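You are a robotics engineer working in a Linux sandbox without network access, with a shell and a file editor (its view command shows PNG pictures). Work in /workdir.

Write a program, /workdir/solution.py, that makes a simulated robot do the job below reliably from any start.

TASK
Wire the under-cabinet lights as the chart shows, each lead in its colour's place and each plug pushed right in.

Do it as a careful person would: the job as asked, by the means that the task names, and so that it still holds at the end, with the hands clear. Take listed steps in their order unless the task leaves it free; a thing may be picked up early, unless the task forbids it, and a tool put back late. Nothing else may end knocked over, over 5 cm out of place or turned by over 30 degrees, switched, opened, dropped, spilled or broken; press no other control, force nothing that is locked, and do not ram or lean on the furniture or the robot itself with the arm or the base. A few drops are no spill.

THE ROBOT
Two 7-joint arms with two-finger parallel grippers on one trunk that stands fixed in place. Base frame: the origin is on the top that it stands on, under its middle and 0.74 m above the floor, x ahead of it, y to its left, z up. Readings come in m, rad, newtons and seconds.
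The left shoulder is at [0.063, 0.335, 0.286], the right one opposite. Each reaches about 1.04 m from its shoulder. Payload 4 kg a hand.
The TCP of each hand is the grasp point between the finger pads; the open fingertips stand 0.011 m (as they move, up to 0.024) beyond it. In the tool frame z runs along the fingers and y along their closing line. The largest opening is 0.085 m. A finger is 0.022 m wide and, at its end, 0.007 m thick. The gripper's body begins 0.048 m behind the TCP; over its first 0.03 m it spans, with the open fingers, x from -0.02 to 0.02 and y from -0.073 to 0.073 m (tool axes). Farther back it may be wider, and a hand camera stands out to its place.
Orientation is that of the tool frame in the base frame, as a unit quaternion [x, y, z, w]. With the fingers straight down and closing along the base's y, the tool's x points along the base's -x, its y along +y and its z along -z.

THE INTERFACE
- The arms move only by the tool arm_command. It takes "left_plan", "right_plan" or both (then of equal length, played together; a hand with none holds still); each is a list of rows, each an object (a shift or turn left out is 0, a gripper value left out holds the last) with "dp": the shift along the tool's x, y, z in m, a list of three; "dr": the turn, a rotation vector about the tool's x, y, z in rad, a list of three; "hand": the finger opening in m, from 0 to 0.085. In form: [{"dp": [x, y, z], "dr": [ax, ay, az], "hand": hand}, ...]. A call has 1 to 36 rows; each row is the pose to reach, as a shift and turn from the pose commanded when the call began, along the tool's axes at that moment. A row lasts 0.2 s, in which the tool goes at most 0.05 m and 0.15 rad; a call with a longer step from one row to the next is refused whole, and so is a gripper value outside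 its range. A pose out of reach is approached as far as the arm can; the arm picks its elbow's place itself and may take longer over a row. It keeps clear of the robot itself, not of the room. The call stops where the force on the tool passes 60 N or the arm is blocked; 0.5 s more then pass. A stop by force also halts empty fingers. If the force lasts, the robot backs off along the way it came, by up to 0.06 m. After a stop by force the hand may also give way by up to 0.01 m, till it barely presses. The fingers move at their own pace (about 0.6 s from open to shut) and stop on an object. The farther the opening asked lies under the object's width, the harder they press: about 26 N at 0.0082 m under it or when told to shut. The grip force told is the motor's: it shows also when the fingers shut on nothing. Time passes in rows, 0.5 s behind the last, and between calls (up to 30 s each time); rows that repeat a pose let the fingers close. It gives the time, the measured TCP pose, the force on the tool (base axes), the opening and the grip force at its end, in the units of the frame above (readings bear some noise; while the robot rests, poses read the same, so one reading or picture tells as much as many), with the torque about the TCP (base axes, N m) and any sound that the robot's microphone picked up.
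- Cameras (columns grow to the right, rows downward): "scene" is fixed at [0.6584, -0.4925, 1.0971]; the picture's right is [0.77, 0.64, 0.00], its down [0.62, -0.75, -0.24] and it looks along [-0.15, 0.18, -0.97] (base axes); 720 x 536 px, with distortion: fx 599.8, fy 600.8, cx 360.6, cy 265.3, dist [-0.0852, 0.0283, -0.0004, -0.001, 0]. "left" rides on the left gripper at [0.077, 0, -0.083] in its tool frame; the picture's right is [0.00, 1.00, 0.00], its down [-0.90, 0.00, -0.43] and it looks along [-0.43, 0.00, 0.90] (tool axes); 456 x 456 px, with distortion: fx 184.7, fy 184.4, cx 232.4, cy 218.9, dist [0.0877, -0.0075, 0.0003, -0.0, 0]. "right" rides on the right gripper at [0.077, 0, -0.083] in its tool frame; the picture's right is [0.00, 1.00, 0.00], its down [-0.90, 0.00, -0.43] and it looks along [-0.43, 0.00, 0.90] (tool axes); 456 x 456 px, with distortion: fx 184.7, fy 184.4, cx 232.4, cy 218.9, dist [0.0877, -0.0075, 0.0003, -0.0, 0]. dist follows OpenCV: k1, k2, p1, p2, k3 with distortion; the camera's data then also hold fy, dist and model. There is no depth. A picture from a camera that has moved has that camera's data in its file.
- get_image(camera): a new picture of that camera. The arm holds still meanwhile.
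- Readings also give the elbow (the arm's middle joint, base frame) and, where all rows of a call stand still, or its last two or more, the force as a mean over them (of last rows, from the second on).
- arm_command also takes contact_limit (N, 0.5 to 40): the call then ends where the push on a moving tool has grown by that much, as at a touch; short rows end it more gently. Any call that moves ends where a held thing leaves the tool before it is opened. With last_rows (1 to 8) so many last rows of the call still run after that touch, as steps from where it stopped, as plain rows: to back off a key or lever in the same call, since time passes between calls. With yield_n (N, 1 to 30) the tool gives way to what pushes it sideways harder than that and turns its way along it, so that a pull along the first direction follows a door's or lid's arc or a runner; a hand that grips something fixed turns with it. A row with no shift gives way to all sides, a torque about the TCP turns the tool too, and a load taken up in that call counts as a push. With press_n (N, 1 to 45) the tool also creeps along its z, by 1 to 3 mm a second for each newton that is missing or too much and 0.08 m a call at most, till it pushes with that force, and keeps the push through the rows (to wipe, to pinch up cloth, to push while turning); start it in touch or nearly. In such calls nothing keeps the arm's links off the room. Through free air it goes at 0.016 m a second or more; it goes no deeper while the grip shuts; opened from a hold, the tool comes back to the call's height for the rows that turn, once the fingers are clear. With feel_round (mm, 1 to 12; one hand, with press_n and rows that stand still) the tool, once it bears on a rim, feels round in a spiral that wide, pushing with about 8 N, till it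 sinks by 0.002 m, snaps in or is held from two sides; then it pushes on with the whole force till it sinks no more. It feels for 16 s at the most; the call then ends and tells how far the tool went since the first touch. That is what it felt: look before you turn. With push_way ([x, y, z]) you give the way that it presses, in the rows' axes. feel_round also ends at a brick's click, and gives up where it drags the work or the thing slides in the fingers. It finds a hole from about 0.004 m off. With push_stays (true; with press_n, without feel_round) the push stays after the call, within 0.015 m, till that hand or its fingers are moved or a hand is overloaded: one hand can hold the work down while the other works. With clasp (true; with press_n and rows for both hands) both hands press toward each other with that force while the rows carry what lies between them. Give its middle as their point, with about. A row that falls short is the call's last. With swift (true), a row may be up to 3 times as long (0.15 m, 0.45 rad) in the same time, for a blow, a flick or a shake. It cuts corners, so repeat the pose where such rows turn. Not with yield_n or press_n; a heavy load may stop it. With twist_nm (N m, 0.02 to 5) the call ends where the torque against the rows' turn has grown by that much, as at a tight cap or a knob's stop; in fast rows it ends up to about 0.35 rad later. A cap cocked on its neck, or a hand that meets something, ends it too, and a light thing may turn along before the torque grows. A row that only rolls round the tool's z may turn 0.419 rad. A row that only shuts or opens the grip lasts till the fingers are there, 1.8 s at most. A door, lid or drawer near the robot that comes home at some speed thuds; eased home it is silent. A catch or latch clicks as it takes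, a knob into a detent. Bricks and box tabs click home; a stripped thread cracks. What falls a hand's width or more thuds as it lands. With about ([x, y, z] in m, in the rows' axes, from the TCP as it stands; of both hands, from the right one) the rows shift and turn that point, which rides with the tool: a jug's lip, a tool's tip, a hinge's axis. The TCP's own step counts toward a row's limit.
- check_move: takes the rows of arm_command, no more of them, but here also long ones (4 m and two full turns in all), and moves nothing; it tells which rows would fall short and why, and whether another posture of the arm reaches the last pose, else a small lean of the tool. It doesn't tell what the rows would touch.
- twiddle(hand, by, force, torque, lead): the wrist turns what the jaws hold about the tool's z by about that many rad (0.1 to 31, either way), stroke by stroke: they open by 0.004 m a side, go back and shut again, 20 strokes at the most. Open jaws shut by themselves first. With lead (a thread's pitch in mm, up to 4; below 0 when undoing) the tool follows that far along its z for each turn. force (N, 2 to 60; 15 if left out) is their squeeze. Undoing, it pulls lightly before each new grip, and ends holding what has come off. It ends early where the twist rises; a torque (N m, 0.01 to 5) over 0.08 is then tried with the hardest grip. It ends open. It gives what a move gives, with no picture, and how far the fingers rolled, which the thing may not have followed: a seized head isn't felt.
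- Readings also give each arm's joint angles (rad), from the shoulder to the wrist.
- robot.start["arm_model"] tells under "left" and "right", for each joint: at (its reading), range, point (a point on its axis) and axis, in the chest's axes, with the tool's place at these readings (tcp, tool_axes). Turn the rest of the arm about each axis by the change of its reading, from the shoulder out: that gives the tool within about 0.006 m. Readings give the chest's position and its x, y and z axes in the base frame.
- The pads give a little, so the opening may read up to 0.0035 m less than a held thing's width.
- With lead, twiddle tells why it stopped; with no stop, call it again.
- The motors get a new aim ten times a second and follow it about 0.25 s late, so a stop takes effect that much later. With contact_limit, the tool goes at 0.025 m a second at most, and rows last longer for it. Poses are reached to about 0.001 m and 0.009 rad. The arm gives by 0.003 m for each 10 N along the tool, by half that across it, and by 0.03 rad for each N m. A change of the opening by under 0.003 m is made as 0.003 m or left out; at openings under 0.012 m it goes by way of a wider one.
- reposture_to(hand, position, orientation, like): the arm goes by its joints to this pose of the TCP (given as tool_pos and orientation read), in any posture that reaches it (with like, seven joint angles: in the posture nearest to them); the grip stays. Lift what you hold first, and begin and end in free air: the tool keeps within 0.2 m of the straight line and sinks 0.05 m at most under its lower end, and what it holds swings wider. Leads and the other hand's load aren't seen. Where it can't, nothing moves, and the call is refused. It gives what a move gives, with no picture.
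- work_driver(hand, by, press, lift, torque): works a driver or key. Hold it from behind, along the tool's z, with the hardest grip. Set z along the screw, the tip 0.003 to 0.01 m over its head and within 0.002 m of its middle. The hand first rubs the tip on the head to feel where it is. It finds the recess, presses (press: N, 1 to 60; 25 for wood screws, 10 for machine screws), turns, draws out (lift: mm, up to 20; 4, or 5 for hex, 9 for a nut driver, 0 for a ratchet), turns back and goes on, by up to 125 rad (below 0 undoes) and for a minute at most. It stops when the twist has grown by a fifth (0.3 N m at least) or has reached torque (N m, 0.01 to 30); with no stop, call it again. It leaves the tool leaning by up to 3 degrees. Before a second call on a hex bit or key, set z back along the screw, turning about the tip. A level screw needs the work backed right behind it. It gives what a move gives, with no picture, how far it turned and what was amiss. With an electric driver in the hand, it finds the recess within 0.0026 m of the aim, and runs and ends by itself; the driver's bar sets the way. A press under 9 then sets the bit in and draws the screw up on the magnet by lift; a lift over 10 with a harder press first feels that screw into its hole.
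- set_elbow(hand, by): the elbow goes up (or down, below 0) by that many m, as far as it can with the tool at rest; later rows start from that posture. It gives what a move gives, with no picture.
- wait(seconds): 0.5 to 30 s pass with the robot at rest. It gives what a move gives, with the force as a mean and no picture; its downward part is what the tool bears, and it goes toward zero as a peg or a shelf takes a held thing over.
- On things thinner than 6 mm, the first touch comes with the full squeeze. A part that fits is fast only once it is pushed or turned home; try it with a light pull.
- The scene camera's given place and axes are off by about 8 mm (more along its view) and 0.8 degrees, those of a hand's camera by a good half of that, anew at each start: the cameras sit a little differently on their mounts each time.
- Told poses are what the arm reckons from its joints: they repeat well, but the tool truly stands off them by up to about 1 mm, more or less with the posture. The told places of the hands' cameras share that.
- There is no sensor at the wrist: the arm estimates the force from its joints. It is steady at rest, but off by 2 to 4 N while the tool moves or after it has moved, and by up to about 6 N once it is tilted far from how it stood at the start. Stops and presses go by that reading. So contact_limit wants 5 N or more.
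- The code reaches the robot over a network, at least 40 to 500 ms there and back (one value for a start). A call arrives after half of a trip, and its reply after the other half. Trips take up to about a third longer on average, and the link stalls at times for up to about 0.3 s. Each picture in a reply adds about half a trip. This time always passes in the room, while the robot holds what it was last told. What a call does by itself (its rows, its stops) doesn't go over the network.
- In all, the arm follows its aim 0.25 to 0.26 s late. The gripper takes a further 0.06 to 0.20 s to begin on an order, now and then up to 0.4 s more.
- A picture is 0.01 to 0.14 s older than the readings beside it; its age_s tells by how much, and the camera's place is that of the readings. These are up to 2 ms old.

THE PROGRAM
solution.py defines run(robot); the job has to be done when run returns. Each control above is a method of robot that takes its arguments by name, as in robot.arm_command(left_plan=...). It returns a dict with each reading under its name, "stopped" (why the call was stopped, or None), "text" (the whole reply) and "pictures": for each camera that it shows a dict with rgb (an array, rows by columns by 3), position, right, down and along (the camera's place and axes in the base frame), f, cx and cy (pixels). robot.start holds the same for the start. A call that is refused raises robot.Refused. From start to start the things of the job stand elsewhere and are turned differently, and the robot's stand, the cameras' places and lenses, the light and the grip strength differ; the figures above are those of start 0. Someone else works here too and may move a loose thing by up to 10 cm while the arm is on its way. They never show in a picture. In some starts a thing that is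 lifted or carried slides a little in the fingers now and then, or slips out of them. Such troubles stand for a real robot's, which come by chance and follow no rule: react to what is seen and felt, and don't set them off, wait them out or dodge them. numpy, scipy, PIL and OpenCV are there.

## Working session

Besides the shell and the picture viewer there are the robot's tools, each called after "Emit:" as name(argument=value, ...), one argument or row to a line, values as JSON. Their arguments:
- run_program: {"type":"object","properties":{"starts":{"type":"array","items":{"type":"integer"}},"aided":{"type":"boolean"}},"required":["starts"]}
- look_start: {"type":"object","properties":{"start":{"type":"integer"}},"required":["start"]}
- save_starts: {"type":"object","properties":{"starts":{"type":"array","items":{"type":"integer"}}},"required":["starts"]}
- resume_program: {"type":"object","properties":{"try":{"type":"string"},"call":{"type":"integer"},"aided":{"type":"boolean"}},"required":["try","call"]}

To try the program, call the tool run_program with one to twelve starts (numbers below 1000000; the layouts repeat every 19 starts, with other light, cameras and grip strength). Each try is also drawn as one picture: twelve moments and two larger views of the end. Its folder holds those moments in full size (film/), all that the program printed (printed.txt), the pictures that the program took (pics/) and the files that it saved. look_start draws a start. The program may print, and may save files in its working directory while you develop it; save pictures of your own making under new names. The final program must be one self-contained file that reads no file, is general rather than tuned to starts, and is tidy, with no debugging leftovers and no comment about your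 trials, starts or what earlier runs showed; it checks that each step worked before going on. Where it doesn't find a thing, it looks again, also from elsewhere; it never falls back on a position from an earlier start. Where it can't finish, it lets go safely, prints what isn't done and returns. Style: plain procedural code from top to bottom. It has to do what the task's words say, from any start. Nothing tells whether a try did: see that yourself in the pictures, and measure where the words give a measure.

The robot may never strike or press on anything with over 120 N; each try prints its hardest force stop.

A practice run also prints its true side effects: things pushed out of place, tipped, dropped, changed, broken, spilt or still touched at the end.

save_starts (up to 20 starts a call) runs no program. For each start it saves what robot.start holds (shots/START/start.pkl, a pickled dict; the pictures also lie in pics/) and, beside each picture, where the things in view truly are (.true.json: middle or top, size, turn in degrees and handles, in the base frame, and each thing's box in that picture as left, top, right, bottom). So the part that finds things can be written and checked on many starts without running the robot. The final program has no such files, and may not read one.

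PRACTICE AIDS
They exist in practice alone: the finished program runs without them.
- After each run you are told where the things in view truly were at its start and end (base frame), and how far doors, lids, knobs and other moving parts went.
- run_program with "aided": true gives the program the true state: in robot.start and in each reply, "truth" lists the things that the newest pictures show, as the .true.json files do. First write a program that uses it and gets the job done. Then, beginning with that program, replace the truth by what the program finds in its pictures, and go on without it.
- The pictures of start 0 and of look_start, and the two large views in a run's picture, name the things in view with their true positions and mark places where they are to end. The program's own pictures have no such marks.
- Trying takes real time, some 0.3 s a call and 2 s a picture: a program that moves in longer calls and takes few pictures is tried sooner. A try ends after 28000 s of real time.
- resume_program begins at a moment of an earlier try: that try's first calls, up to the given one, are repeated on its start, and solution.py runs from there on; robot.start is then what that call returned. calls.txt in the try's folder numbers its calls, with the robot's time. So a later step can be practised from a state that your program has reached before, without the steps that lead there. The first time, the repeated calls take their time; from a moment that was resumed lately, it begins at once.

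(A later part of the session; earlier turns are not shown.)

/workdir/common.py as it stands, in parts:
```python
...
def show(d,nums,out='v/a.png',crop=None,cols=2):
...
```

```bash
cd /workdir && cat src/90_run.py dbg.py t_s.py common.py build.sh; cat exp3.py mkresume.py
```

```text
# ---------------------------------------------------------------- the job

def survey(robot, anchor, again):
    """A plan of the bench in front of the rail, with one picture right over the socket anchor; or from elsewhere."""
    rail = state["rail"]
    aside, out, height = ((0.0, 0.095, 0.26), (0.05, 0.15, 0.22), (-0.05, 0.05, 0.22))[again % 3]
    stations = SOCKETS[anchor] + aside + 0.85 * height * np.arange(-4, 5)
    stations = np.unique(np.clip([x for x in stations if -0.12 < x < 0.74], -0.02, 0.64))
    if pose()[0][0] > on_rail(rail, 0.3, 0, 0)[0]:
        stations = stations[::-1]
    pictures = []
    for x in stations:
        target = on_rail(rail, x, -out, 0.0)
        move(robot, [camera_pose(target, target + height * UP, tool_axes(rail[2] - np.pi / 2))], opening=NARROW)
        if len(pictures) == 1:
            raise_elbow(robot)
        pictures.append(bench_picture(robot))
    state["view"] = plan_view(pictures, rail[:2] + [-0.22, -0.26], rail[:2] + [0.78, 0.02])
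    return state["view"]


def first_move(lead, left_socket, right_socket):
    """The plug to start with and its socket, such that the loop opens and the other plug stays on the bench."""
    _, left, right = lead
    ahead = level(left["heading"]) + level(right["heading"])
    if np.cross(ahead, np.r_[left["centre"] - right["centre"], 0.0])[2] < 0:
        left, right = right, left
    return (left, left_socket) if ahead[0] > 0 and left["colour"] != "white" else (right, right_socket)


def next_move(view, colour, left_socket, right_socket):
    """The plug to take next for this line of the chart and its socket; or None and the cable that leads to it."""
    lines = [names for shade, *names in CHART if shade == colour and not set(names) <= state["seated"]]
    leads, plugs = find_leads(view, colour, len(lines), [name for names in lines for name in names
                                                         if name in state["seated"]])
    trusted = [lead for lead in leads if lead[0] < (35 if len(leads) == len(lines) else 18)]
    spare = [plug for plug in plugs if "socket" not in plug and plug["score"] > 0.8
             and not any(same_body(plug, other) for lead in trusted for other in lead[1:])]
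    for seated, socket in ((left_socket, right_socket), (right_socket, left_socket)):
        if seated in state["seated"]:
            found = [lead[2] for lead in trusted if lead[1].get("socket") == seated] + (spare if len(lines) == 1 else [])
            if found:
                return found[0], socket
            return None, next(plug["cable"] for plug in plugs if plug.get("socket") == seated)
    moves = [first_move(lead, left_socket, right_socket) for lead in trusted if "socket" not in lead[1]]
    moves = moves or [(plug, right_socket) for plug in spare]
    return min(moves, default=(None, None), key=lambda move: 0.001 * min(plug_crowding(view, move[0]), 50) + np.linalg.norm(
        (move[0]["centre"] - socket_place(state["rail"], move[1])[:2]) * [1, 2]))


def wire(robot, colour, left_socket, right_socket):
    """Join two sockets by a lead of this colour, one plug after the other, looking anew after each step."""
    misses, pulls, failed_at = 0, 0, None
    for _ in range(12):
        if state["unsure"]:
            check_sockets(robot)
        if {left_socket, right_socket} <= state["seated"] or misses > 5:
            return
        view = survey(robot, left_socket if left_socket in state["seated"] else right_socket, misses)
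        plug, goal = next_move(view, colour, left_socket, right_socket)
        if plug is None:
            misses += 1
            if misses > 1 and goal is not None:
                fetch_end(robot, view, goal)
            continue
        fit, close_view = look_closely(robot, plug, plan_hold(plug, goal)["flip"])
        if fit is None:
            misses += 1
            continue
        stuck = failed_at is not None and np.linalg.norm(fit["centre"] - failed_at) < 0.01
        if stuck or plug_crowding(close_view, fit) > CROWDED * (1 + pulls ** 2):
            pull_clear(robot, view, plug)
            pulls, failed_at = pulls + 1, None
            continue
        hold = pick_up(robot, fit, goal)
        if hold:
            plug_in(robot, hold, goal, view)
            misses, pulls = 0, 0
        failed_at = None if hold else fit["centre"]


def run(robot):
    state.update(reply=robot.start, aim={}, seated=set(), unsure=False)
    park_left_hand(robot)
    ready_right_hand(robot)
    rail, score = find_rail(take_picture(robot, "scene"))
    state["rail"], state["camera error"], good = measure_rail(robot, rail)
    for _ in range(2):
        for line in CHART:
            wire(robot, *line)
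        check_sockets(robot)
        if len(state["seated"]) == len(SOCKETS):
            break
    print("not plugged in:", [name for name in SOCKETS if name not in state["seated"]])


# ======== development logging (not part of the final program)
import time as _time, sys as _sys
import os as _os
_log = None if _os.environ.get("OFFLINE") else open("log.txt", "w")
_n = {"call": 0, "view": 0}
def _p(*a):
    if _log: print(*a, file=_log, flush=True)
def _r(x, k=1000): return np.round(np.asarray(x, float) * k, 1).tolist()
class _Robot:
    def __init__(self, robot): self._r = robot
    def __getattr__(self, name):
        f = getattr(self._r, name)
        if not callable(f) or name == "Refused": return f
        def g(**kw):
            r = f(**kw); _n["call"] += 1
            if r.get("truth"): _n["truth"] = r["truth"]
            if name != "get_image":
                extra = [l for l in r["text"].split("\n") if l and not l.startswith(("t:", "left_", "right_", "chest", "truth", "right joints", "left joints"))]
                fr = _sys._getframe(1)
                while fr.f_code.co_name in ("command", "move", "set_fingers") or fr.f_code.co_name.startswith("_"): fr = fr.f_back
                _p(f"  #{_n['call']} t={r['t']:.0f} {fr.f_code.co_name}", _r(r["right_tool_pos"]), "F", r["right_wrist_force"], "o", r["right_opening"], r["right_grip_force"], "q3", r["right_joint angles"][2], *[e[:90] for e in extra])
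            return r
        return g
def _mosaic(view, k=1):
    G = plane(np.r_[view["origin"], LEAD_PLANE], [1, 0, 0], [0, 1, 0], (view["seen"].shape[0] * k, view["seen"].shape[1] * k), CELL / k)
    P = view["pictures"]; C = [sample(p, G) for p in P]
    d = np.stack([np.linalg.norm(G - p["position"], axis=2) + 10 * ~c[1] for p, c in zip(P, C)])
    M = np.take_along_axis(np.stack([c[0] for c in C]), d.argmin(0)[None, ..., None], 0)[0]
    return np.ascontiguousarray((M * 150 / np.median(M[..., 1])).clip(0, 255).astype(np.uint8)[::-1])
def _px(view, p, k=1):
    c = (np.asarray(p)[:2] - view["origin"]) / CELL
    return int(round(c[0] * k)), int(round(view["seen"].shape[0] * k - 1 - c[1] * k))
def _arrow(im, view, p, k=1, col=(255, 0, 255)):
    a = level(p["heading"])[:2]
    cv2.arrowedLine(im, _px(view, p["centre"] - 0.023 * a, k), _px(view, p["centre"] + 0.023 * a, k), col, 1, cv2.LINE_AA, tipLength=0.2)
def _save(name, im, text):
    _n["view"] += 1
    cv2.putText(im, f"#{_n['call']} " + text, (3, im.shape[0] - 5), 0, 0.4, (255, 255, 0), 1)
    cv2.imwrite(f"v{_n['view']:02d}_{name}.jpg", im[..., ::-1], [1, 92])
def _keep(view):
    import pickle
    pics = [{k: (cv2.imencode(".png", v)[1] if k in ("rgb", "clear") else v) for k, v in p.items()} for p in view["pictures"]]
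    pickle.dump((pics, view["origin"], view["seen"].shape, {k: v for k, v in state.items() if k not in ("reply", "view")}, _n["call"]), open(f"v{_n['view']:02d}.pkl", "wb"))
def _wrap(name):
    def deco(after):
        f = globals().get(name)
        if f is None or not _log: return
        def _g(*a, **kw):
            t = _time.process_time(); out = f(*a, **kw); after(out, _time.process_time() - t, *a, **kw); return out
        globals()[name] = _g
    return deco
@_wrap("measure_rail")
def _a(out, dt, *a): _p("CAL", out[0].round(5).tolist(), out[1].round(5).tolist(), out[2])
def _step(c): _n["s"] = _n.get("s", "") + c
@_wrap("find_leads")
def _a(out, dt, view, colour, count, sockets):
    im = _mosaic(view); leads, plugs = out
    for p in plugs:
        if not any(same_body(p, o) for l in leads for o in l[1:]):
            _arrow(im, view, p, 1, (0, 255, 0))
            if "socket" in p:
                for q in p["cable"][::2]: cv2.circle(im, _px(view, q), 0, (0, 255, 0), 1)
    for cost, a, b in leads:
        for q in a["cable"][::2]: cv2.circle(im, _px(view, q), 0, (255, 0, 0), 1)
        _arrow(im, view, a); _arrow(im, view, b)
    text = f"{colour} {count} {sockets} " + " ".join(f"{l[0]:.0f}({l[1]['score']:.2f},{l[2]['score']:.2f})" for l in leads)
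    _save("survey", im, text); _keep(view); _p("LEADS", _n["view"], text, f"{dt:.1f}s")
@_wrap("look_closely")
def _a(out, dt, robot, plug, flip):
    fit, view = out; im = _mosaic(view, 2)
    _arrow(im, view, plug, 2, (0, 255, 255))
    if fit: _arrow(im, view, fit, 2)
    text = f"{fit['score']:.2f} c{plug_crowding(view, fit):.0f}/{plug_crowding(state['view'], plug):.0f}" if fit else "gone"
    _save("close", im, text); _keep(view)
    if not fit: _step("g")
    _p("CLOSE", _n["view"], text, _r(plug["centre"]), round(np.degrees(plug["heading"])), fit and _r(fit["centre"] - plug["centre"]))
@_wrap("pick_up")
def _a(out, dt, robot, plug, socket):
    _p("PICK", socket, out and np.degrees([out["flip"], out["pitch"], out["roll"]]).round().tolist()); _step("" if out else "p")
@_wrap("push_in")
def _a(out, dt, robot, hold, socket): _p("PUSH", socket, out, _r(socket_place(state["rail"], socket))); _step("+" if out else "x")
@_wrap("next_move")
def _a(out, dt, *a): _step("" if out[0] else "?")
@_wrap("plan_pull")
def _a(out, dt, view, cable, centre, heading, lengths):
    _step("c" if len(lengths) > 1 else "f")
    if out:
        im = _mosaic(view); tip = out[0] + FINGER_END * out[1][:, 2]
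        cv2.arrowedLine(im, _px(view, tip), _px(view, tip + out[2]), (255, 0, 0), 1, cv2.LINE_AA); cv2.circle(im, _px(view, centre), 9, (255, 0, 255), 1)
        _save("pull", im, "pull")
    _p("PULL", _n["view"], out and (_r(out[0]), _r(out[2])))
@_wrap("look_at_sockets")
def _a(out, dt, robot): _step("|"); _p("SOCKETS", {k: round(v * 1000, 1) for k, v in out.items()}, "seated", len(state["seated"]))
@_wrap("draw_out")
def _a(out, dt, robot, socket, gap): _step("d" if out else "e"); _p("DRAW", socket, bool(out))
_run = run
def run(robot):
    r = _Robot(robot)
    try:
        _run(r)
        if "view" in state: survey(r, "splitter 2", 0); _save("survey", _mosaic(state["view"]), "last"); _keep(state["view"])
    finally:
        print("STEPS", _n.get("s")); _p("STEPS", _n.get("s"))
from common import *
import solution as S
from solution import *
def plug_gap(picture, name, colour):
    rail, cell = state["rail"], 0.0005
    along, across = np.mgrid[-0.026:-0.003:cell, -0.0105:0.0106:cell]
    corner = on_rail(rail, SOCKETS[name] - 0.0145, -0.051, SOCKET_Z)
    colours, _ = sample(picture, plane(corner, level(rail[2]), level(rail[2] + np.pi / 2), (77, 59), cell))
    shade = colours[..., 2] if colour == "white" else -colours[..., 0]
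    row, _, score = peak(cv2.matchTemplate(shade.copy(), plug_shape(along, across)[0].astype(np.float32), cv2.TM_CCOEFF_NORMED))
    return 0.051 - row * cell + along[0, 0] - SEATED_OUT, score, colours
cols={name: colour for colour, *names in CHART for name in names}
R=[]
for st in (1,7,8,12,15,17):
    d=f'runs/013_start{st}'; runstate(d); seated=set()
    L=open(d+'/log.txt').read().split('\n'); first=True
    for i,l in enumerate(L):
        if l.startswith('PUSH') and 'True' in l: seated.add(l[5:l.index(' True')])
        if l.startswith('DRAW'): seated.discard(l[5:].rsplit(' ',1)[0])
        if l.startswith('SOCKETS'):
            calls=[int(x.split()[0][1:]) for x in L[i-8:i] if 'look_at_sockets' in x]
            last=calls[-1]+1
            gi=[int(x.split()[0]) for x in open(d+'/calls.txt') if 'get_image' in x]; k=gi.index(last)
            for call,names in ((gi[k],(0,1,2)),(gi[k-1],(3,4,5,6)),(gi[k-3],(7,8)),(gi[k-2],(9,))):
                try: p=picat(d,call)
                except IndexError: continue
                for n in names:
                    name=list(SOCKETS)[n]; g,s,c=plug_gap(p,name,cols[name]); R.append((st,call,name,name in seated,g*1000,s,c))
ok=[r for r in R if r[3]]; no=[r for r in R if not r[3]]
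print(len(ok),len(no))
print('seated gap',np.percentile([r[4] for r in ok],[0,1,5,50,95,99,100]).round(1),'score',np.percentile([r[5] for r in ok],[0,1,5,50]).round(2))
print('empty score',np.percentile([r[5] for r in no],[50,75,90,95,99,100]).round(2))
sel=sorted(ok,key=lambda r:r[5])[:14]+sorted(ok,key=lambda r:-r[4])[:14]+sorted(no,key=lambda r:-r[5])[:42]
ims=[]
for r in sel:
    im=cv2.resize(r[6].clip(0,255).astype(np.uint8)[::-1],None,fx=2,fy=2)
    cv2.putText(im,f"{'S' if r[3] else 'E'} {r[4]:.1f} {r[5]:.2f}",(2,12),0,0.45,(255,0,0),1);cv2.putText(im,f"{r[0]}#{r[1]}",(2,150),0,0.4,(255,0,0),1); ims.append(im)
save('v/a.png',np.vstack([np.hstack(ims[k:k+14]) for k in range(0,len(ims),14)]))
import os; os.environ['OFFLINE']='1'
import pickle, json, numpy as np, cv2
def load(s): return pickle.load(open(f'/workdir/shots/{s}/start.pkl','rb'))
def truth(s,c='scene'): return json.load(open(f'/workdir/shots/{s}/pics/000_{c}.true.json'))['things']
def project(cam,P):
    P=np.asarray(P,float); d=P-np.asarray(cam['position'])
    z=d@np.asarray(cam['along']); x=d@np.asarray(cam['right'])/z; y=d@np.asarray(cam['down'])/z
    k1,k2,p1,p2,k3=cam['dist']; r2=x*x+y*y; g=1+r2*(k1+r2*(k2+r2*k3))
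    return np.stack([cam['cx']+cam['f']*(x*g+2*p1*x*y+p2*(r2+2*x*x)),cam['cy']+cam['fy']*(y*g+p1*(r2+2*y*y)+2*p2*x*y)],-1)
def ortho(cam,z,x0,x1,y0,y1,res):
    X,Y=np.meshgrid(np.arange(x0,x1,res),np.arange(y1,y0,-res))
    uv=project(cam,np.stack([X,Y,X*0+z],-1)).astype(np.float32)
    return cv2.remap(cam['rgb'],uv[...,0],uv[...,1],cv2.INTER_CUBIC)
def loadpic(path):
    cam=json.load(open(path[:-4]+'.json')); cam={k:(np.array(v) if isinstance(v,list) else v) for k,v in cam.items()}
    cam['rgb']=cv2.imread(path)[...,::-1].copy(); return cam
def save(p,im): cv2.imwrite(p,np.ascontiguousarray(im[...,::-1]) if im.ndim==3 else im)
def sheet(files,out,cols=3,scale=1.0,crop=None):
    ims=[]
    for f in files:
        im=cv2.imread(f)
        if crop: im=im[crop[1]:crop[3],crop[0]:crop[2]]
        im=cv2.resize(im,None,fx=scale,fy=scale,interpolation=cv2.INTER_CUBIC)
        cv2.putText(im,f.split('/')[-1][:-4],(4,14),0,0.45,(0,255,255),1); ims.append(im)
    h=max(i.shape[0] for i in ims); w=max(i.shape[1] for i in ims)
    ims=[cv2.copyMakeBorder(i,0,h-i.shape[0],0,w-i.shape[1],0) for i in ims]
    while len(ims)%cols: ims.append(ims[0]*0)
    cv2.imwrite(out,np.vstack([np.hstack(ims[k:k+cols]) for k in range(0,len(ims),cols)]))
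def ortho_y(cam,y,x0,x1,z0,z1,res):
    X,Z=np.meshgrid(np.arange(x0,x1,res),np.arange(z1,z0,-res))
    uv=project(cam,np.stack([X,X*0+y,Z],-1)).astype(np.float32)
    return cv2.remap(cam['rgb'],uv[...,0],uv[...,1],cv2.INTER_CUBIC)
def ray(cam,uv):
    K=np.array([[cam['f'],0,cam['cx']],[0,cam['fy'],cam['cy']],[0,0,1]])
    n=cv2.undistortPointsIter(np.asarray(uv,float).reshape(-1,1,2),K,np.asarray(cam['dist'],float),None,None,(3,50,1e-9)).reshape(-1,2)
    d=n[:,:1]*cam['right']+n[:,1:]*cam['down']+cam['along']
    return d/np.linalg.norm(d,axis=1,keepdims=True)
def tri(obs):
    A=np.zeros((3,3));b=np.zeros(3)
    for cam,uv in obs:
        d=ray(cam,uv)[0]; M=np.eye(3)-np.outer(d,d); A+=M; b+=M@cam['position']
    return np.linalg.solve(A,b)
from scipy.spatial.transform import Rotation as Rot
def fix(cam,e):
    c=dict(cam); M=np.stack([cam['right'],cam['down'],cam['along']],1)
    c['position']=cam['position']+M@e[:3]; M=M@Rot.from_rotvec(e[3:6]).as_matrix()
    c['right'],c['down'],c['along']=M.T
    return c
def grid(im,x0,y1,res,step=0.01,lab=1):
    im=np.ascontiguousarray(im)
    for x in np.arange(np.ceil(x0/step)*step,x0+im.shape[1]*res,step):
        u=int(round((x-x0)/res)); cv2.line(im,(u,0),(u,8),(255,255,0),1)
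        if round(x/step)%lab==0: cv2.putText(im,f'{x*1000:.0f}',(u-10,20),0,0.35,(255,255,0),1)
    for y in np.arange(np.floor(y1/step)*step,y1-im.shape[0]*res,-step):
        v=int(round((y1-y)/res)); cv2.line(im,(0,v),(8,v),(255,255,0),1)
        if round(y/step)%lab==0: cv2.putText(im,f'{y*1000:.0f}',(10,v+4),0,0.35,(255,255,0),1)
    return im
def br(im,g=1.7): return np.clip(im*g,0,255).astype(np.uint8)
import glob,re
def handpic(path,err,opening=0.024):
    import solution as S
    p=loadpic(path)
    M=np.stack([p['right'],p['down'],p['along']],1)
    T=np.array([[0,1,0],[-0.903,0,-0.43],[-0.43,0,0.903]]).T
    axes=M@T.T; place=p['position']-axes@S.CAMERA_IN_TOOL
    p['clear']=np.ones(p['rgb'].shape[:2],np.uint8); q=S.without_gripper(S.corrected(p,np.array(err)),place,axes,opening); q['tool']=(place,axes); return q
def scenepic(path):
    p=loadpic(path); p['clear']=np.ones(p['rgb'].shape[:2],np.uint8); return p
def mosaic(view):
    import solution as S
    G=S.plane(np.r_[view['origin'],S.LEAD_PLANE],[1,0,0],[0,1,0],view['seen'].shape,0.001)
    P=view['pictures']; C=[S.sample(p,G) for p in P]
    dist=np.stack([np.linalg.norm(G-p['position'],axis=2)+10*~c[1] for p,c in zip(P,C)])
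    k=dist.argmin(0); M=np.take_along_axis(np.stack([c[0] for c in C]),k[None,...,None],0)[0]
    M=M*150/np.median(M[...,1])
    return np.ascontiguousarray(M.clip(0,255).astype(np.uint8)[::-1])
def px(view,p,k=1): 
    c=(np.asarray(p)[:2]-view['origin'])/0.001
    return int(round((c[0]+.5)*k)),int(round((view['seen'].shape[0]-0.5-c[1])*k))
def mapimg(view): return np.ascontiguousarray((np.stack([view['black'],view['white'],view['blue']],-1)*255).astype(np.uint8)[::-1])
def drawplug(im,view,p,col=(255,0,255),k=1):
    import solution as S
    a=S.level(p['heading'])[:2]
    cv2.arrowedLine(im,px(view,p['centre']-0.023*a,k),px(view,p['centre']+0.023*a,k),col,1,cv2.LINE_AA,tipLength=0.2)
    cv2.putText(im,f"{p['score']*100:.0f}",px(view,p['centre']+[0,0.009*(1 if a[0]>0 else -2)],k),0,0.36,col,1)
def runcal(d):
    for l in open(d+'/printed.txt'):
        if l.startswith('CAL'):
            a=re.findall(r'\[[^\]]*\]',l); return np.array(eval(a[0])),np.array(eval(a[1]))
def rightpics(d): return sorted(glob.glob(d+'/pics/*right.png'))
def lasts(n,out='v/a.png',scale=0.8,cols=2):
    ds=sorted(glob.glob(f'runs/{n:03d}_*'),key=lambda d:int(d.split('start')[1])); ims=[]
    for d in ds:
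        im=cv2.resize(cv2.imread(sorted(glob.glob(d+'/*survey.jpg'))[-1]),None,fx=scale,fy=scale,interpolation=cv2.INTER_AREA)
        cv2.putText(im,d.split('_')[1],(4,16),0,0.55,(0,255,255),2); ims.append(im)
    while len(ims)%cols: ims.append(ims[0]*0)
    cv2.imwrite(out,np.vstack([np.hstack(ims[k:k+cols]) for k in range(0,len(ims),cols)]))
def loadview(path, height=None):
    import solution as S
    pics,origin,shape,st,call=pickle.load(open(path,'rb'))
    S.state.update(st)
    P=[{k:(cv2.imdecode(v,-1) if k in('rgb','clear') else v) for k,v in p.items()} for p in pics]
    return S.plan_view(P,origin,origin+np.array(shape[::-1])*0.001)
def runstate(d):
    import solution as S
    l=[x for x in open(d+'/log.txt') if x.startswith('CAL')][0]; a=re.findall(r'\[[^\]]*\]',l)
    S.state.update({'rail':np.array(eval(a[0])),'camera error':np.array(eval(a[1])),'seated':set()})
def picat(d,call):
    import solution as S
    return handpic(glob.glob(f'{d}/pics/*{call:03d}_right.png')[0],S.state['camera error'])
def picat(d,call):
    import solution as S
    calls=[int(l.split()[0]) for l in open(d+'/calls.txt') if 'get_image' in l]
    files=sorted((f for f in glob.glob(d+'/pics/*.png') if '/000_' not in f),key=lambda f:int(f.split('/')[-1].split('_')[0]))
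    return handpic(files[calls.index(call)],S.state['camera error'])
def show(d,nums,out='v/a.png',crop=None,cols=2):
    ims=[]
    for n in nums:
        f=glob.glob(f'runs/{d}/v{n:02d}_*.jpg')[0]; im=cv2.imread(f)
        if crop and im.shape[1]>500: im=np.hstack([im[:,crop[0]:crop[1]]])
        cv2.putText(im,f'v{n}',(3,14),0,0.5,(0,255,255),2); ims.append(im)
    h=max(i.shape[0] for i in ims); rows=[[]]; W=1600
    for im in ims:
        if sum(i.shape[1] for i in rows[-1])+im.shape[1]>W: rows.append([])
        rows[-1].append(cv2.copyMakeBorder(im,0,h-im.shape[0],0,2,0))
    rows=[np.hstack(r) for r in rows]; W=max(r.shape[1] for r in rows)
    cv2.imwrite(out,np.vstack([cv2.copyMakeBorder(r,0,0,0,W-r.shape[1],0) for r in rows]))
#!/bin/bash
cd /workdir && cat src/*.py "$@" > solution.py && OFFLINE=1 python3 -c "import solution"

def run(robot):
    resume(robot)
    hold = [h for _, h in holds_for(np.array([0.5, -0.25, PLUG_RADIUS]), 1.2, 0.0015) if h["flip"] == 0 and abs(h["pitch"] - np.radians(5)) < 0.01 and h["roll"] == 0][0]
    print("nominal", hold["offset"])
    socket = "splitter 1"
    held(robot, "start")
    way = [at_socket(hold, socket, out, z) for out, z in ((0.05, CARRY_Z), (0.045, CARRY_Z), (0.04, SOCKET_Z))]
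    move(robot, way, step=0.012, contact_limit=12)
    place, axes = at_socket(hold, socket, PLUG_HALF + 0.005)
    move(robot, [(place, axes)], step=0.005, contact_limit=8)
    held(robot, "front"); say("front")
    inward = axes.T @ level(state["rail"][2] + np.pi / 2)
    command(robot, [{}] * 8, press_n=28, feel_round=5, push_way=inward.tolist())
    held(robot, "felt"); say("felt")
    rail = state["rail"]; mouth = socket_place(rail, socket); now = 0
    for angle in (4, 8, 12, 16):
        place, axes = pose()
        spin = axes.T @ level(rail[2]) * np.radians(angle - now); now = angle
        rows = [{"dr": (spin * min(1, k / 3)).tolist()} for k in range(1, 8)]
        command(robot, rows, press_n=22, push_way=(axes.T @ level(rail[2] + np.pi / 2)).tolist(), about=(axes.T @ (mouth - place)).tolist())
        say(f"rock {angle}"); held(robot, "")
        if heard("snap"): break
import sys,pickle,numpy as np
pics,origin,shape,st,call=pickle.load(open(f'runs/{sys.argv[1]}/v{int(sys.argv[2]):02d}.pkl','rb'))
open('resume_state.py','w').write(f'''

def resume(robot):
    state.update(reply=robot.start, aim={{}}, seated={st["seated"]!r} or set(), unsure=False, rail=np.array({st["rail"].tolist()}))
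    state["camera error"] = np.array({st["camera error"].tolist()})
def held(robot, label):
    r = robot.get_image(camera="right"); place, axes = pose()
    for t in r.get("truth") or []:
        if "plug" in t["name"] and np.linalg.norm(np.array(t["centre"]) - place) < 0.04:
            print(label, "in tool", np.round(axes.T @ (np.array(t["centre"]) - place) * 1000, 1), t["centre"], "tilt", t["tilt"], "yaw", t["yaw"])
def say(label):
    r = state["reply"]; x, y = rail_coordinates(state["rail"], pose()[0])
    print(label, np.round([x * 1000, y * 1000, pose()[0][2] * 1000], 1), r["right_wrist_force"], r["right_moment"], r["right_opening"], r.get("heard"), (r["stopped"] or "")[:60])
''')
```

View /workdir/start0/pics/000_scene.png

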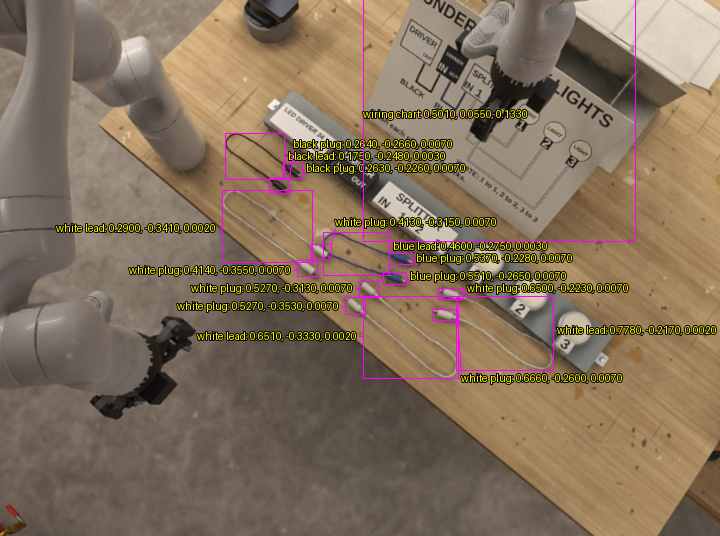

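```bash
cd /workdir && ls runs | tail -30; for s in 1 7 8 12 15 17; do grep -h STEPS runs/013_start$s/log.txt | cut -c1-120; done; sed -n 1,110p runs/013_start7/log.txt | cut -c1-220
```

```text
009_start1
009_start14
009_start17
009_start3
009_start7
009_start8
010_start1
010_start10
010_start17
010_start3
010_start5
010_start8
011_start1
011_start10
011_start17
011_start3
011_start5
011_start8
012_start1
012_start17
012_start3
012_start8
013_start1
013_start12
013_start15
013_start17
013_start7
013_start8
014_start7
015_start7
STEPS ++pcc+++++++c+|dxdxdxd+dxd+dxdxdxdx|ed+ed++|d+dxeep|eed+c|d+edx+|dxdxc|++++pc+cxxxxxxxx++cpc+pc+|dxdxdxdxedxdxd+dx
STEPS ++++++++c+xxxxcc+|dxd+d+d+d+d+dxd+d+d+|ed+d+d+d+d+d+d+e+|d+d+d+d+d+d+d+d+e|d+d+d+d+d+d+d+d+e|d+d+d+d+d+d+d+d+ep|d+
STEPS ++++pccpc+cc+c+ccx|eeeeeeepcxccx++cxcxx+|dxd+d+d+d+d+d+dxd+e|d+d+d+ed+d+d++|d+dxeeeeeep|eeeed+dxdxc|d+d+d+d+d++|d+
STEPS +c+cc+++x+++cc+c+|d+d+d+d+d+d+d+d+d+e|d+d+d+d+d+dxd+dxd+e|d+d+d+d+d+dxd+|d+d+d+d+d+d+p|dxd+d+d+d+d+c|ed+d+d+dxd+x|
STEPS cccp??cpc???++++++c++|d+d+dxd+dxd+d+dx|d+d+d+dxdxe?|d+dxed+eec|d+ed+ee+|d+d+dxee+|dxd+d+eee+|dxd+d+ee+|dxd+d+ee+|d
STEPS +cc++cc+++++c++|d+d+dxd+d+d+dxd+d+e|d+d+d+d+d+d+ee|d+dxd+dxd+dxdxe+|d+d+d+d+e|d+d+d+d+ep|d+d+d+d+ec|ed+d+d+d++|d+d
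  #1 t=1 park_left_hand [378.9, -389.5, 333.7] F [-0.5, 0.4, -0.2] o 0.0852 0.1 q3 1.18
  #2 t=4 park_left_hand [378.9, -389.5, 333.7] F [-0.3, 0.2, 0.3] o 0.0852 0.1 q3 1.18
  #3 t=15 ready_right_hand [450.1, -500.2, 320.0] F [-0.8, 2.2, 0.8] o 0.0852 0.1 q3 0.049
  #5 t=19 measure_rail [349.4, -208.6, 122.7] F [0.8, 1.6, 0.3] o 0.0236 0.0 q3 -0.23
  #7 t=21 measure_rail [498.2, -201.5, 115.2] F [-0.3, 1.2, -0.2] o 0.0236 0.1 q3 -0.188
  #9 t=24 measure_rail [739.3, -208.4, 124.7] F [-0.5, 1.9, -2.9] o 0.0236 0.0 q3 0.003
  #11 t=27 measure_rail [542.1, -200.4, 115.5] F [-0.2, 0.9, -0.4] o 0.0236 0.0 q3 -0.091
  #13 t=30 measure_rail [423.3, -280.8, 89.5] F [1.9, 3.1, 0.0] o 0.0236 0.1 q3 -0.538
  #15 t=34 measure_rail [653.3, -365.5, 90.9] F [-0.5, 2.0, -1.7] o 0.0236 0.0 q3 -0.782
  #17 t=36 measure_rail [459.8, -366.5, 89.4] F [2.1, 2.8, 1.6] o 0.0236 0.0 q3 -0.881
CAL [0.27929, -0.18668, -0.00056] [-7e-05, 0.00083, -0.0082, -0.00457, -0.00319, 0.00436] True
  #19 t=41 survey [345.0, -359.1, 176.4] F [0.4, 1.8, -0.5] o 0.0236 0.1 q3 -0.859
  #21 t=43 survey [564.9, -358.8, 177.2] F [-0.2, 2.0, -0.7] o 0.0236 0.1 q3 -0.698
  #22 t=46 raise_elbow [565.0, -358.8, 177.3] F [0.1, 3.2, -0.3] o 0.0236 0.0 q3 -0.031 right hand out of reach, approached as far as the arm can: row 1
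  #24 t=48 survey [758.5, -358.8, 175.3] F [-1.8, 1.3, 0.0] o 0.0236 0.1 q3 -0.037
  #26 t=49 survey [846.4, -358.9, 162.2] F [-0.6, 1.5, -0.7] o 0.0236 0.1 q3 -0.047
LEADS 1 black 1 [] 4(0.90,0.90) 4.1s
  #28 t=59 look_closely [232.8, -214.1, 106.9] F [-0.4, 1.3, -0.3] o 0.0236 0.1 q3 0.236
CLOSE 2 0.92 c0/0 [282.2, -215.8] -2 [0.2, -0.1]
  #30 t=61 come_down [282.7, -216.2, 75.2] F [-0.1, 0.3, -0.2] o 0.0236 0.0 q3 0.262
  #31 t=64 come_down [282.8, -216.1, 27.8] F [0.8, 0.0, 7.5] o 0.0236 0.0 q3 0.122
  #32 t=65 pick_up [282.7, -216.3, 25.1] F [1.1, 2.4, 2.2] o 0.014 27.7 q3 0.127
  #33 t=68 pick_up [282.7, -215.9, 76.4] F [1.2, 2.1, -0.7] o 0.014 27.4 q3 0.262
PICK driver OUT [180.0, -5.0, 0.0]
  #34 t=72 push_in [281.9, -227.9, 48.5] F [0.3, 1.7, 0.4] o 0.014 28.2 q3 -0.101
  #35 t=74 push_in [282.3, -215.5, 48.7] F [-0.3, 0.2, -0.6] o 0.014 27.4 q3 -0.108
  #36 t=78 push_in [280.1, -194.8, 49.6] F [0.3, -1.5, -0.9] o 0.0136 28.1 q3 -0.061 the right tool went since the first touch: [-0.0001, 0.0101, 0.0006] heard: snap stopped in row 8 (right hand): it sank and bears again
PUSH driver OUT True [279.3, -186.7, 31.0]
  #37 t=79 let_go [280.1, -194.8, 49.7] F [-0.3, -1.7, -1.2] o 0.0236 0.0 q3 -0.061
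  #38 t=81 let_go [282.6, -189.3, 111.0] F [-0.9, 2.2, -1.1] o 0.0236 0.1 q3 -0.113
  #39 t=82 survey [306.5, -359.2, 175.5] F [-1.8, 4.1, -2.1] o 0.0236 0.0 q3 0.012
  #41 t=85 survey [499.0, -358.9, 177.3] F [0.6, 1.3, 0.4] o 0.0236 0.1 q3 0.026
  #43 t=87 survey [720.3, -359.4, 176.7] F [-1.0, 1.4, 0.4] o 0.0236 0.1 q3 0.019
  #45 t=89 survey [846.1, -359.5, 162.0] F [-0.7, 1.9, 2.4] o 0.0236 0.1 q3 0.033
LEADS 3 black 1 ['driver OUT'] 6(0.90,0.86) 4.4s
  #47 t=100 look_closely [470.4, -203.4, 139.2] F [-1.1, 1.7, -0.5] o 0.0236 0.0 q3 0.798
  #48 t=102 look_closely [357.8, -157.2, 92.5] F [-0.6, 2.3, 0.5] o 0.0236 0.1 q3 0.972
CLOSE 4 0.87 c0/0 [333.1, -228.9] 71 [-0.3, -0.7]
  #50 t=104 come_down [331.7, -232.7, 76.0] F [-1.1, 2.1, 0.6] o 0.0236 0.0 q3 0.916
  #51 t=107 come_down [331.3, -232.7, 25.8] F [-1.3, 0.7, 2.2] o 0.0236 0.1 q3 0.681
  #52 t=108 pick_up [331.2, -232.6, 25.8] F [-1.3, 1.5, 2.3] o 0.0136 27.6 q3 0.679
  #53 t=111 pick_up [331.7, -232.8, 77.1] F [0.6, 1.4, -0.7] o 0.0136 27.2 q3 0.911
PICK dimmer IN [0.0, 0.0, 0.0]
  #54 t=114 push_in [343.5, -230.3, 50.1] F [0.2, 2.2, 1.3] o 0.0136 27.6 q3 0.726
  #55 t=115 push_in [343.9, -217.4, 49.6] F [-0.4, 0.3, -0.8] o 0.0136 28.1 q3 0.73
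  #56 t=120 push_in [343.7, -197.3, 49.7] F [0.6, 0.7, -0.2] o 0.0136 27.7 q3 0.843 the right tool went since the first touch: [0.0002, 0.0123, -0.0003] heard: snap stopped in row 8 (right hand): it sank and bears again,
PUSH dimmer IN True [344.3, -186.7, 31.0]
  #57 t=121 let_go [343.7, -197.3, 49.7] F [0.3, 1.0, 0.6] o 0.0236 0.0 q3 0.843
  #58 t=122 let_go [343.6, -193.7, 110.1] F [-0.4, 0.4, -1.7] o 0.0236 0.0 q3 1.025
  #59 t=127 survey [296.1, -331.4, 164.2] F [0.9, 3.0, -1.4] o 0.0236 0.1 q3 0.483
  #60 t=128 survey [286.5, -358.4, 174.8] F [-0.8, 2.2, -0.3] o 0.0236 0.1 q3 0.449
  #62 t=130 survey [450.9, -358.3, 177.1] F [0.0, 1.6, 0.5] o 0.0236 0.0 q3 0.49
  #63 t=131 raise_elbow [450.8, -358.4, 177.4] F [0.0, 1.7, 0.6] o 0.0236 0.0 q3 0.489 right hand out of reach, approached as far as the arm can: row 1
  #65 t=133 survey [671.1, -358.1, 176.7] F [-1.6, 2.0, 0.6] o 0.0236 0.0 q3 0.417
  #67 t=135 survey [830.1, -358.2, 166.6] F [-0.7, 2.6, -0.1] o 0.0236 0.1 q3 0.394
LEADS 5 blue 1 [] 1(0.95,0.94) 4.1s
  #69 t=144 look_closely [452.3, -223.2, 92.3] F [-0.1, 1.4, 1.7] o 0.0236 0.1 q3 0.805
CLOSE 6 0.94 c0/0 [530.4, -224.8] -1 [-1.6, -0.4]
  #71 t=147 come_down [524.6, -224.9, 76.1] F [-1.2, 2.2, 0.4] o 0.0236 0.0 q3 0.764
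  #72 t=150 come_down [524.4, -225.0, 27.2] F [-0.5, 1.0, 1.1] o 0.0236 0.1 q3 0.682
  #73 t=151 pick_up [524.4, -224.9, 27.1] F [-0.3, 1.1, 1.1] o 0.014 27.7 q3 0.682
  #74 t=154 pick_up [524.2, -224.7, 78.0] F [0.3, 1.9, -1.3] o 0.014 27.9 q3 0.763
PICK dimmer OUT [180.0, 5.0, 0.0]
  #75 t=161 push_in [388.0, -231.2, 50.3] F [0.0, 2.0, 1.3] o 0.014 28.1 q3 0.187
  #76 t=163 push_in [388.5, -218.4, 50.2] F [-0.1, 1.1, 0.4] o 0.014 27.1 q3 0.188
  #77 t=168 push_in [387.8, -195.4, 50.5] F [-0.5, -0.9, -0.1] o 0.014 27.7 q3 0.367 the right tool went since the first touch: [0.0005, 0.0137, -0.0004] heard: snap stopped in row 8 (right hand): it sank and bears again
PUSH dimmer OUT True [388.3, -186.7, 31.0]
  #78 t=169 let_go [387.8, -195.4, 50.5] F [0.1, -0.1, 0.1] o 0.0244 0.1 q3 0.367
  #79 t=171 let_go [388.5, -193.7, 109.6] F [-0.3, 2.2, -1.7] o 0.0244 0.1 q3 0.429
  #80 t=172 survey [286.1, -358.7, 174.7] F [-0.4, 2.3, 0.6] o 0.0244 0.1 q3 0.583
  #82 t=174 survey [388.3, -358.2, 176.9] F [-1.0, 2.3, 0.7] o 0.0244 0.1 q3 0.581
  #83 t=175 raise_elbow [388.2, -359.0, 176.8] F [-0.8, 1.7, 0.2] o 0.0244 0.1 q3 0.581 right hand out of reach, approached as far as the arm can: row 1
  #85 t=178 survey [608.6, -359.1, 176.6] F [0.0, 2.2, 1.1] o 0.0244 0.0 q3 0.494
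  #87 t=180 survey [791.7, -358.7, 172.8] F [-0.9, 1.8, 0.0] o 0.0244 0.0 q3 0.464
LEADS 7 blue 1 ['dimmer OUT'] 5(0.90,0.92) 3.9s
  #89 t=189 look_closely [412.0, -279.7, 91.7] F [-1.6, 1.9, 0.3] o 0.0244 0.0 q3 0.806
CLOSE 8 0.94 c0/0 [486.5, -260.8] 15 [0.8, -0.0]
  #91 t=192 come_down [482.8, -261.6, 76.2] F [0.2, 2.4, 1.1] o 0.0244 0.1 q3 0.733
  #92 t=195 come_down [482.7, -261.7, 25.9] F [0.1, 2.2, 2.1] o 0.0244 0.0 q3 0.604
  #93 t=196 pick_up [482.6, -261.9, 25.7] F [-0.6, 0.9, 1.2] o 0.014 27.8 q3 0.593
  #94 t=198 pick_up [482.8, -261.5, 77.6] F [0.0, 1.3, 0.9] o 0.014 28.0 q3 0.73
PICK splitter IN [180.0, 5.0, 0.0]
  #95 t=202 push_in [450.5, -230.8, 48.8] F [1.0, 1.7, 1.6] o 0.014 27.9 q3 0.3
  #96 t=204 push_in [450.7, -218.9, 49.7] F [-0.8, -0.2, 0.1] o 0.014 27.4 q3 0.3
  #97 t=209 push_in [450.6, -195.8, 49.1] F [-0.8, -2.2, 0.0] o 0.0136 28.1 q3 0.443 the right tool went since the first touch: [0.0003, 0.0147, -0.0003] heard: snap stopped in row 8 (right hand): it sank and bears again
PUSH splitter IN True [451.3, -186.8, 31.0]
  #98 t=210 let_go [450.7, -195.8, 49.2] F [0.1, -0.3, 0.0] o 0.0244 0.1 q3 0.443
  #99 t=212 let_go [451.1, -193.8, 110.8] F [-0.1, 2.3, -0.9] o 0.0244 0.0 q3 0.496
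  #100 t=214 survey [286.4, -357.8, 175.4] F [-0.1, 3.1, -1.0] o 0.0244 0.1 q3 0.628
  #102 t=216 survey [424.3, -358.4, 177.4] F [-1.2, 2.5, -0.1] o 0.0244 0.0 q3 0.611
  #103 t=218 raise_elbow [424.0, -358.2, 177.5] F [-0.5, 0.8, 0.3] o 0.0244 0.1 q3 0.187 right hand out of reach, approached as far as the arm can: row 1
  #105 t=220 survey [644.9, -358.8, 178.0] F [-1.5, 1.2, -0.7] o 0.0244 0.0 q3 0.145
  #107 t=222 survey [811.4, -358.5, 169.1] F [-1.6, 2.2, -0.3] o 0.0244 0.0 q3 0.141
LEADS 9 white 3 [] 5(0.90,0.90) 13(0.89,0.82) 13(0.84,0.80) 11.0s
  #109 t=238 look_closely [613.6, -221.2, 91.9] F [-0.5, 1.1, 1.5] o 0.0244 0.1 q3 0.499
CLOSE 10 0.89 c0/7 [690.5, -217.8] -177 [-1.0, -1.2]
  #111 t=241 come_down [693.7, -218.8, 76.3] F [-0.9, 1.1, 0.9] o 0.0244 0.1 q3 0.468
  #112 t=244 come_down [693.2, -218.2, 26.0] F [-1.5, 2.0, 1.3] o 0.0244 0.1 q3 0.449
  #113 t=245 pick_up [693.3, -218.2, 26.2] F [-1.4, 1.8, 1.3] o 0.014 27.6 q3 0.449
  #114 t=248 pick_up [693.6, -218.0, 77.4] F [-1.6, 1.4, -0.9] o 0.014 28.0 q3 0.452
PICK light 3 [0.0, 5.0, 0.0]
  #115 t=256 push_in [858.0, -231.1, 48.1] F [-0.3, 0.9, 1.1] o 0.014 27.6 q3 0.675
  #116 t=258 push_in [859.2, -219.0, 48.7] F [0.0, -0.1, 0.5] o 0.014 27.5 q3 0.681
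  #117 t=263 push_in [858.5, -195.7, 48.7] F [-0.5, -2.4, 1.0] o 0.0136 27.4 q3 0.808 the right tool went since the first touch: [0.0004, 0.0159, -0.0005] heard: snap stopped in row 8 (right hand): it sank and bears agai
PUSH light 3 True [866.3, -187.0, 31.0]
  #118 t=264 let_go [858.4, -195.4, 48.6] F [-0.3, -0.8, 0.1] o 0.0244 0.0 q3 0.806
  #119 t=265 let_go [847.2, -193.6, 110.3] F [-0.1, -0.5, 0.3] o 0.0244 0.1 q3 0.812
  #120 t=270 survey [818.3, -331.8, 158.5] F [-1.3, 1.8, -0.3] o 0.0244 0.1 q3 0.316
  #121 t=272 survey [811.7, -359.9, 168.6] F [-0.7, 2.3, -0.5] o 0.0244 0.0 q3 0.188
  #123 t=273 survey [644.9, -359.7, 177.1] F [0.0, 1.8, 0.3] o 0.0244 0.0 q3 0.211
```

```bash
cd /workdir && ls runs/013_start15 | grep jpg | head -32 | tr '\n' ' '; echo; grep -E "^(LEADS|CLOSE|PICK|PUSH|PULL|SOCK)" runs/013_start15/log.txt | head -60 | cut -c1-150; python3 -c "
from common import *
show('013_start15',list(range(1,17)),crop=(100,620))"
```

```text
v01_survey.jpg v02_close.jpg v03_pull.jpg v04_survey.jpg v05_close.jpg v06_pull.jpg v07_survey.jpg v08_close.jpg v09_pull.jpg v10_survey.jpg v11_close.jpg v12_survey.jpg v13_survey.jpg v14_survey.jpg v15_close.jpg v16_pull.jpg v17_survey.jpg v18_close.jpg v19_survey.jpg v20_close.jpg v21_pull.jpg v22_survey.jpg v23_survey.jpg v24_survey.jpg v25_survey.jpg v26_close.jpg v27_survey.jpg v28_close.jpg v29_survey.jpg v30_close.jpg v31_survey.jpg v32_close.jpg 
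LEADS 1 black 1 [] 8(0.91,0.88) 4.1s
CLOSE 2 0.90 c26/32 [329.6, -222.6] 5 [0.2, -0.3]
PULL 3 ([236.7, -234.3, 26.3], [-30.9, -16.5, -0.0])
LEADS 4 black 1 [] 8(0.88,0.85) 4.0s
CLOSE 5 0.89 c122/113 [297.9, -231.1] 13 [0.0, -0.4]
PULL 6 ([214.9, -250.0, 26.4], [-30.3, -17.5, -0.0])
LEADS 7 black 1 [] 15(0.84,0.72) 4.1s
CLOSE 8 0.71 c161/174 [267.1, -248.6] 15 [-0.1, -0.5]
PULL 9 ([205.1, -263.3, 26.4], [-1.6, -50.0, -0.0])
LEADS 10 black 1 [] 23(0.70,0.64) 3.4s
CLOSE 11 0.62 c166/168 [257.8, -281.3] 28 [0.4, -1.0]
PICK driver OUT None
LEADS 12 black 1 []  2.3s
LEADS 13 black 1 []  2.2s
LEADS 14 black 1 [] 19(0.74,0.71) 4.2s
CLOSE 15 0.68 c136/177 [259.5, -279.5] 24 [0.3, -0.8]
PULL 16 ([236.0, -289.8, 26.3], [-21.3, 27.8, -0.0])
LEADS 17 black 1 [] 18(0.76,0.74) 4.1s
CLOSE 18 0.71 c136/169 [261.0, -278.9] 25 [-0.5, -0.3]
PICK driver OUT None
LEADS 19 black 1 [] 16(0.79,0.75) 4.8s
CLOSE 20 0.74 c115/143 [262.8, -276.4] 24 [-0.8, -0.4]
PULL 21 ([230.9, -290.8, 26.3], [10.6, -64.1, -0.0])
LEADS 22 black 1 []  2.2s
LEADS 23 black 1 []  2.0s
LEADS 24 black 1 []  2.1s
LEADS 25 blue 1 [] 4(0.95,0.94) 3.8s
CLOSE 26 0.94 c0/0 [522.7, -233.1] -23 [-0.9, -0.5]
PICK dimmer OUT [180.0, 5.0, 0.0]
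PUSH dimmer OUT True [386.3, -185.7, 31.0]
LEADS 27 blue 1 ['dimmer OUT'] 10(0.90,0.92) 3.8s
CLOSE 28 0.94 c0/0 [493.5, -265.0] -14 [0.5, -0.7]
PICK splitter IN [180.0, 5.0, 0.0]
PUSH splitter IN True [449.3, -185.7, 31.0]
LEADS 29 white 3 [] 6(0.91,0.90) 6(0.90,0.89) 12(0.90,0.85) 12.4s
CLOSE 30 0.88 c0/0 [660.2, -217.5] 171 [0.0, -1.6]
PICK light 3 [0.0, 5.0, 0.0]
PUSH light 3 True [864.3, -185.7, 31.0]
LEADS 31 white 3 ['light 3'] 5(0.90,0.91) 6(0.91,0.90) 10(0.91,0.86) 11.0s
CLOSE 32 0.91 c0/0 [733.0, -275.3] 141 [1.0, 0.2]
PICK splitter 3 [0.0, 0.0, 0.0]
PUSH splitter 3 True [573.3, -185.7, 31.0]
LEADS 33 white 2 [] 7(0.91,0.87) 11(0.90,0.88) 7.9s
CLOSE 34 0.90 c0/0 [578.3, -306.7] 160 [-0.9, 0.3]
PICK light 2 [0.0, 5.0, 0.0]
PUSH light 2 True [764.3, -185.7, 31.0]
LEADS 35 white 2 ['light 2'] 5(0.90,0.88) 11(0.90,0.88) 7.9s
CLOSE 36 0.85 c0/0 [564.4, -346.1] 161 [-1.5, 0.6]
PICK splitter 2 [0.0, 5.0, 0.0]
PUSH splitter 2 True [532.3, -185.7, 31.0]
LEADS 37 white 1 [] 8(0.91,0.91) 4.8s
CLOSE 38 0.88 c22/30 [355.3, -289.4] 15 [-1.7, -0.5]
PULL 39 ([325.4, -298.0, 24.9], [-17.5, -30.3, -0.0])
LEADS 40 white 1 [] 10(0.93,0.91) 4.4s
CLOSE 41 0.92 c0/0 [337.8, -318.7] 20 [-2.3, -0.5]
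PICK light 1 [180.0, 0.0, 0.0]
PUSH light 1 True [664.3, -185.7, 31.0]
LEADS 42 white 1 ['light 1'] 5(0.90,0.90) 5.3s
CLOSE 43 0.91 c0/0 [326.1, -272.5] 145 [-0.4, -0.7]
PICK splitter 1 [0.0, 5.0, 0.0]
```

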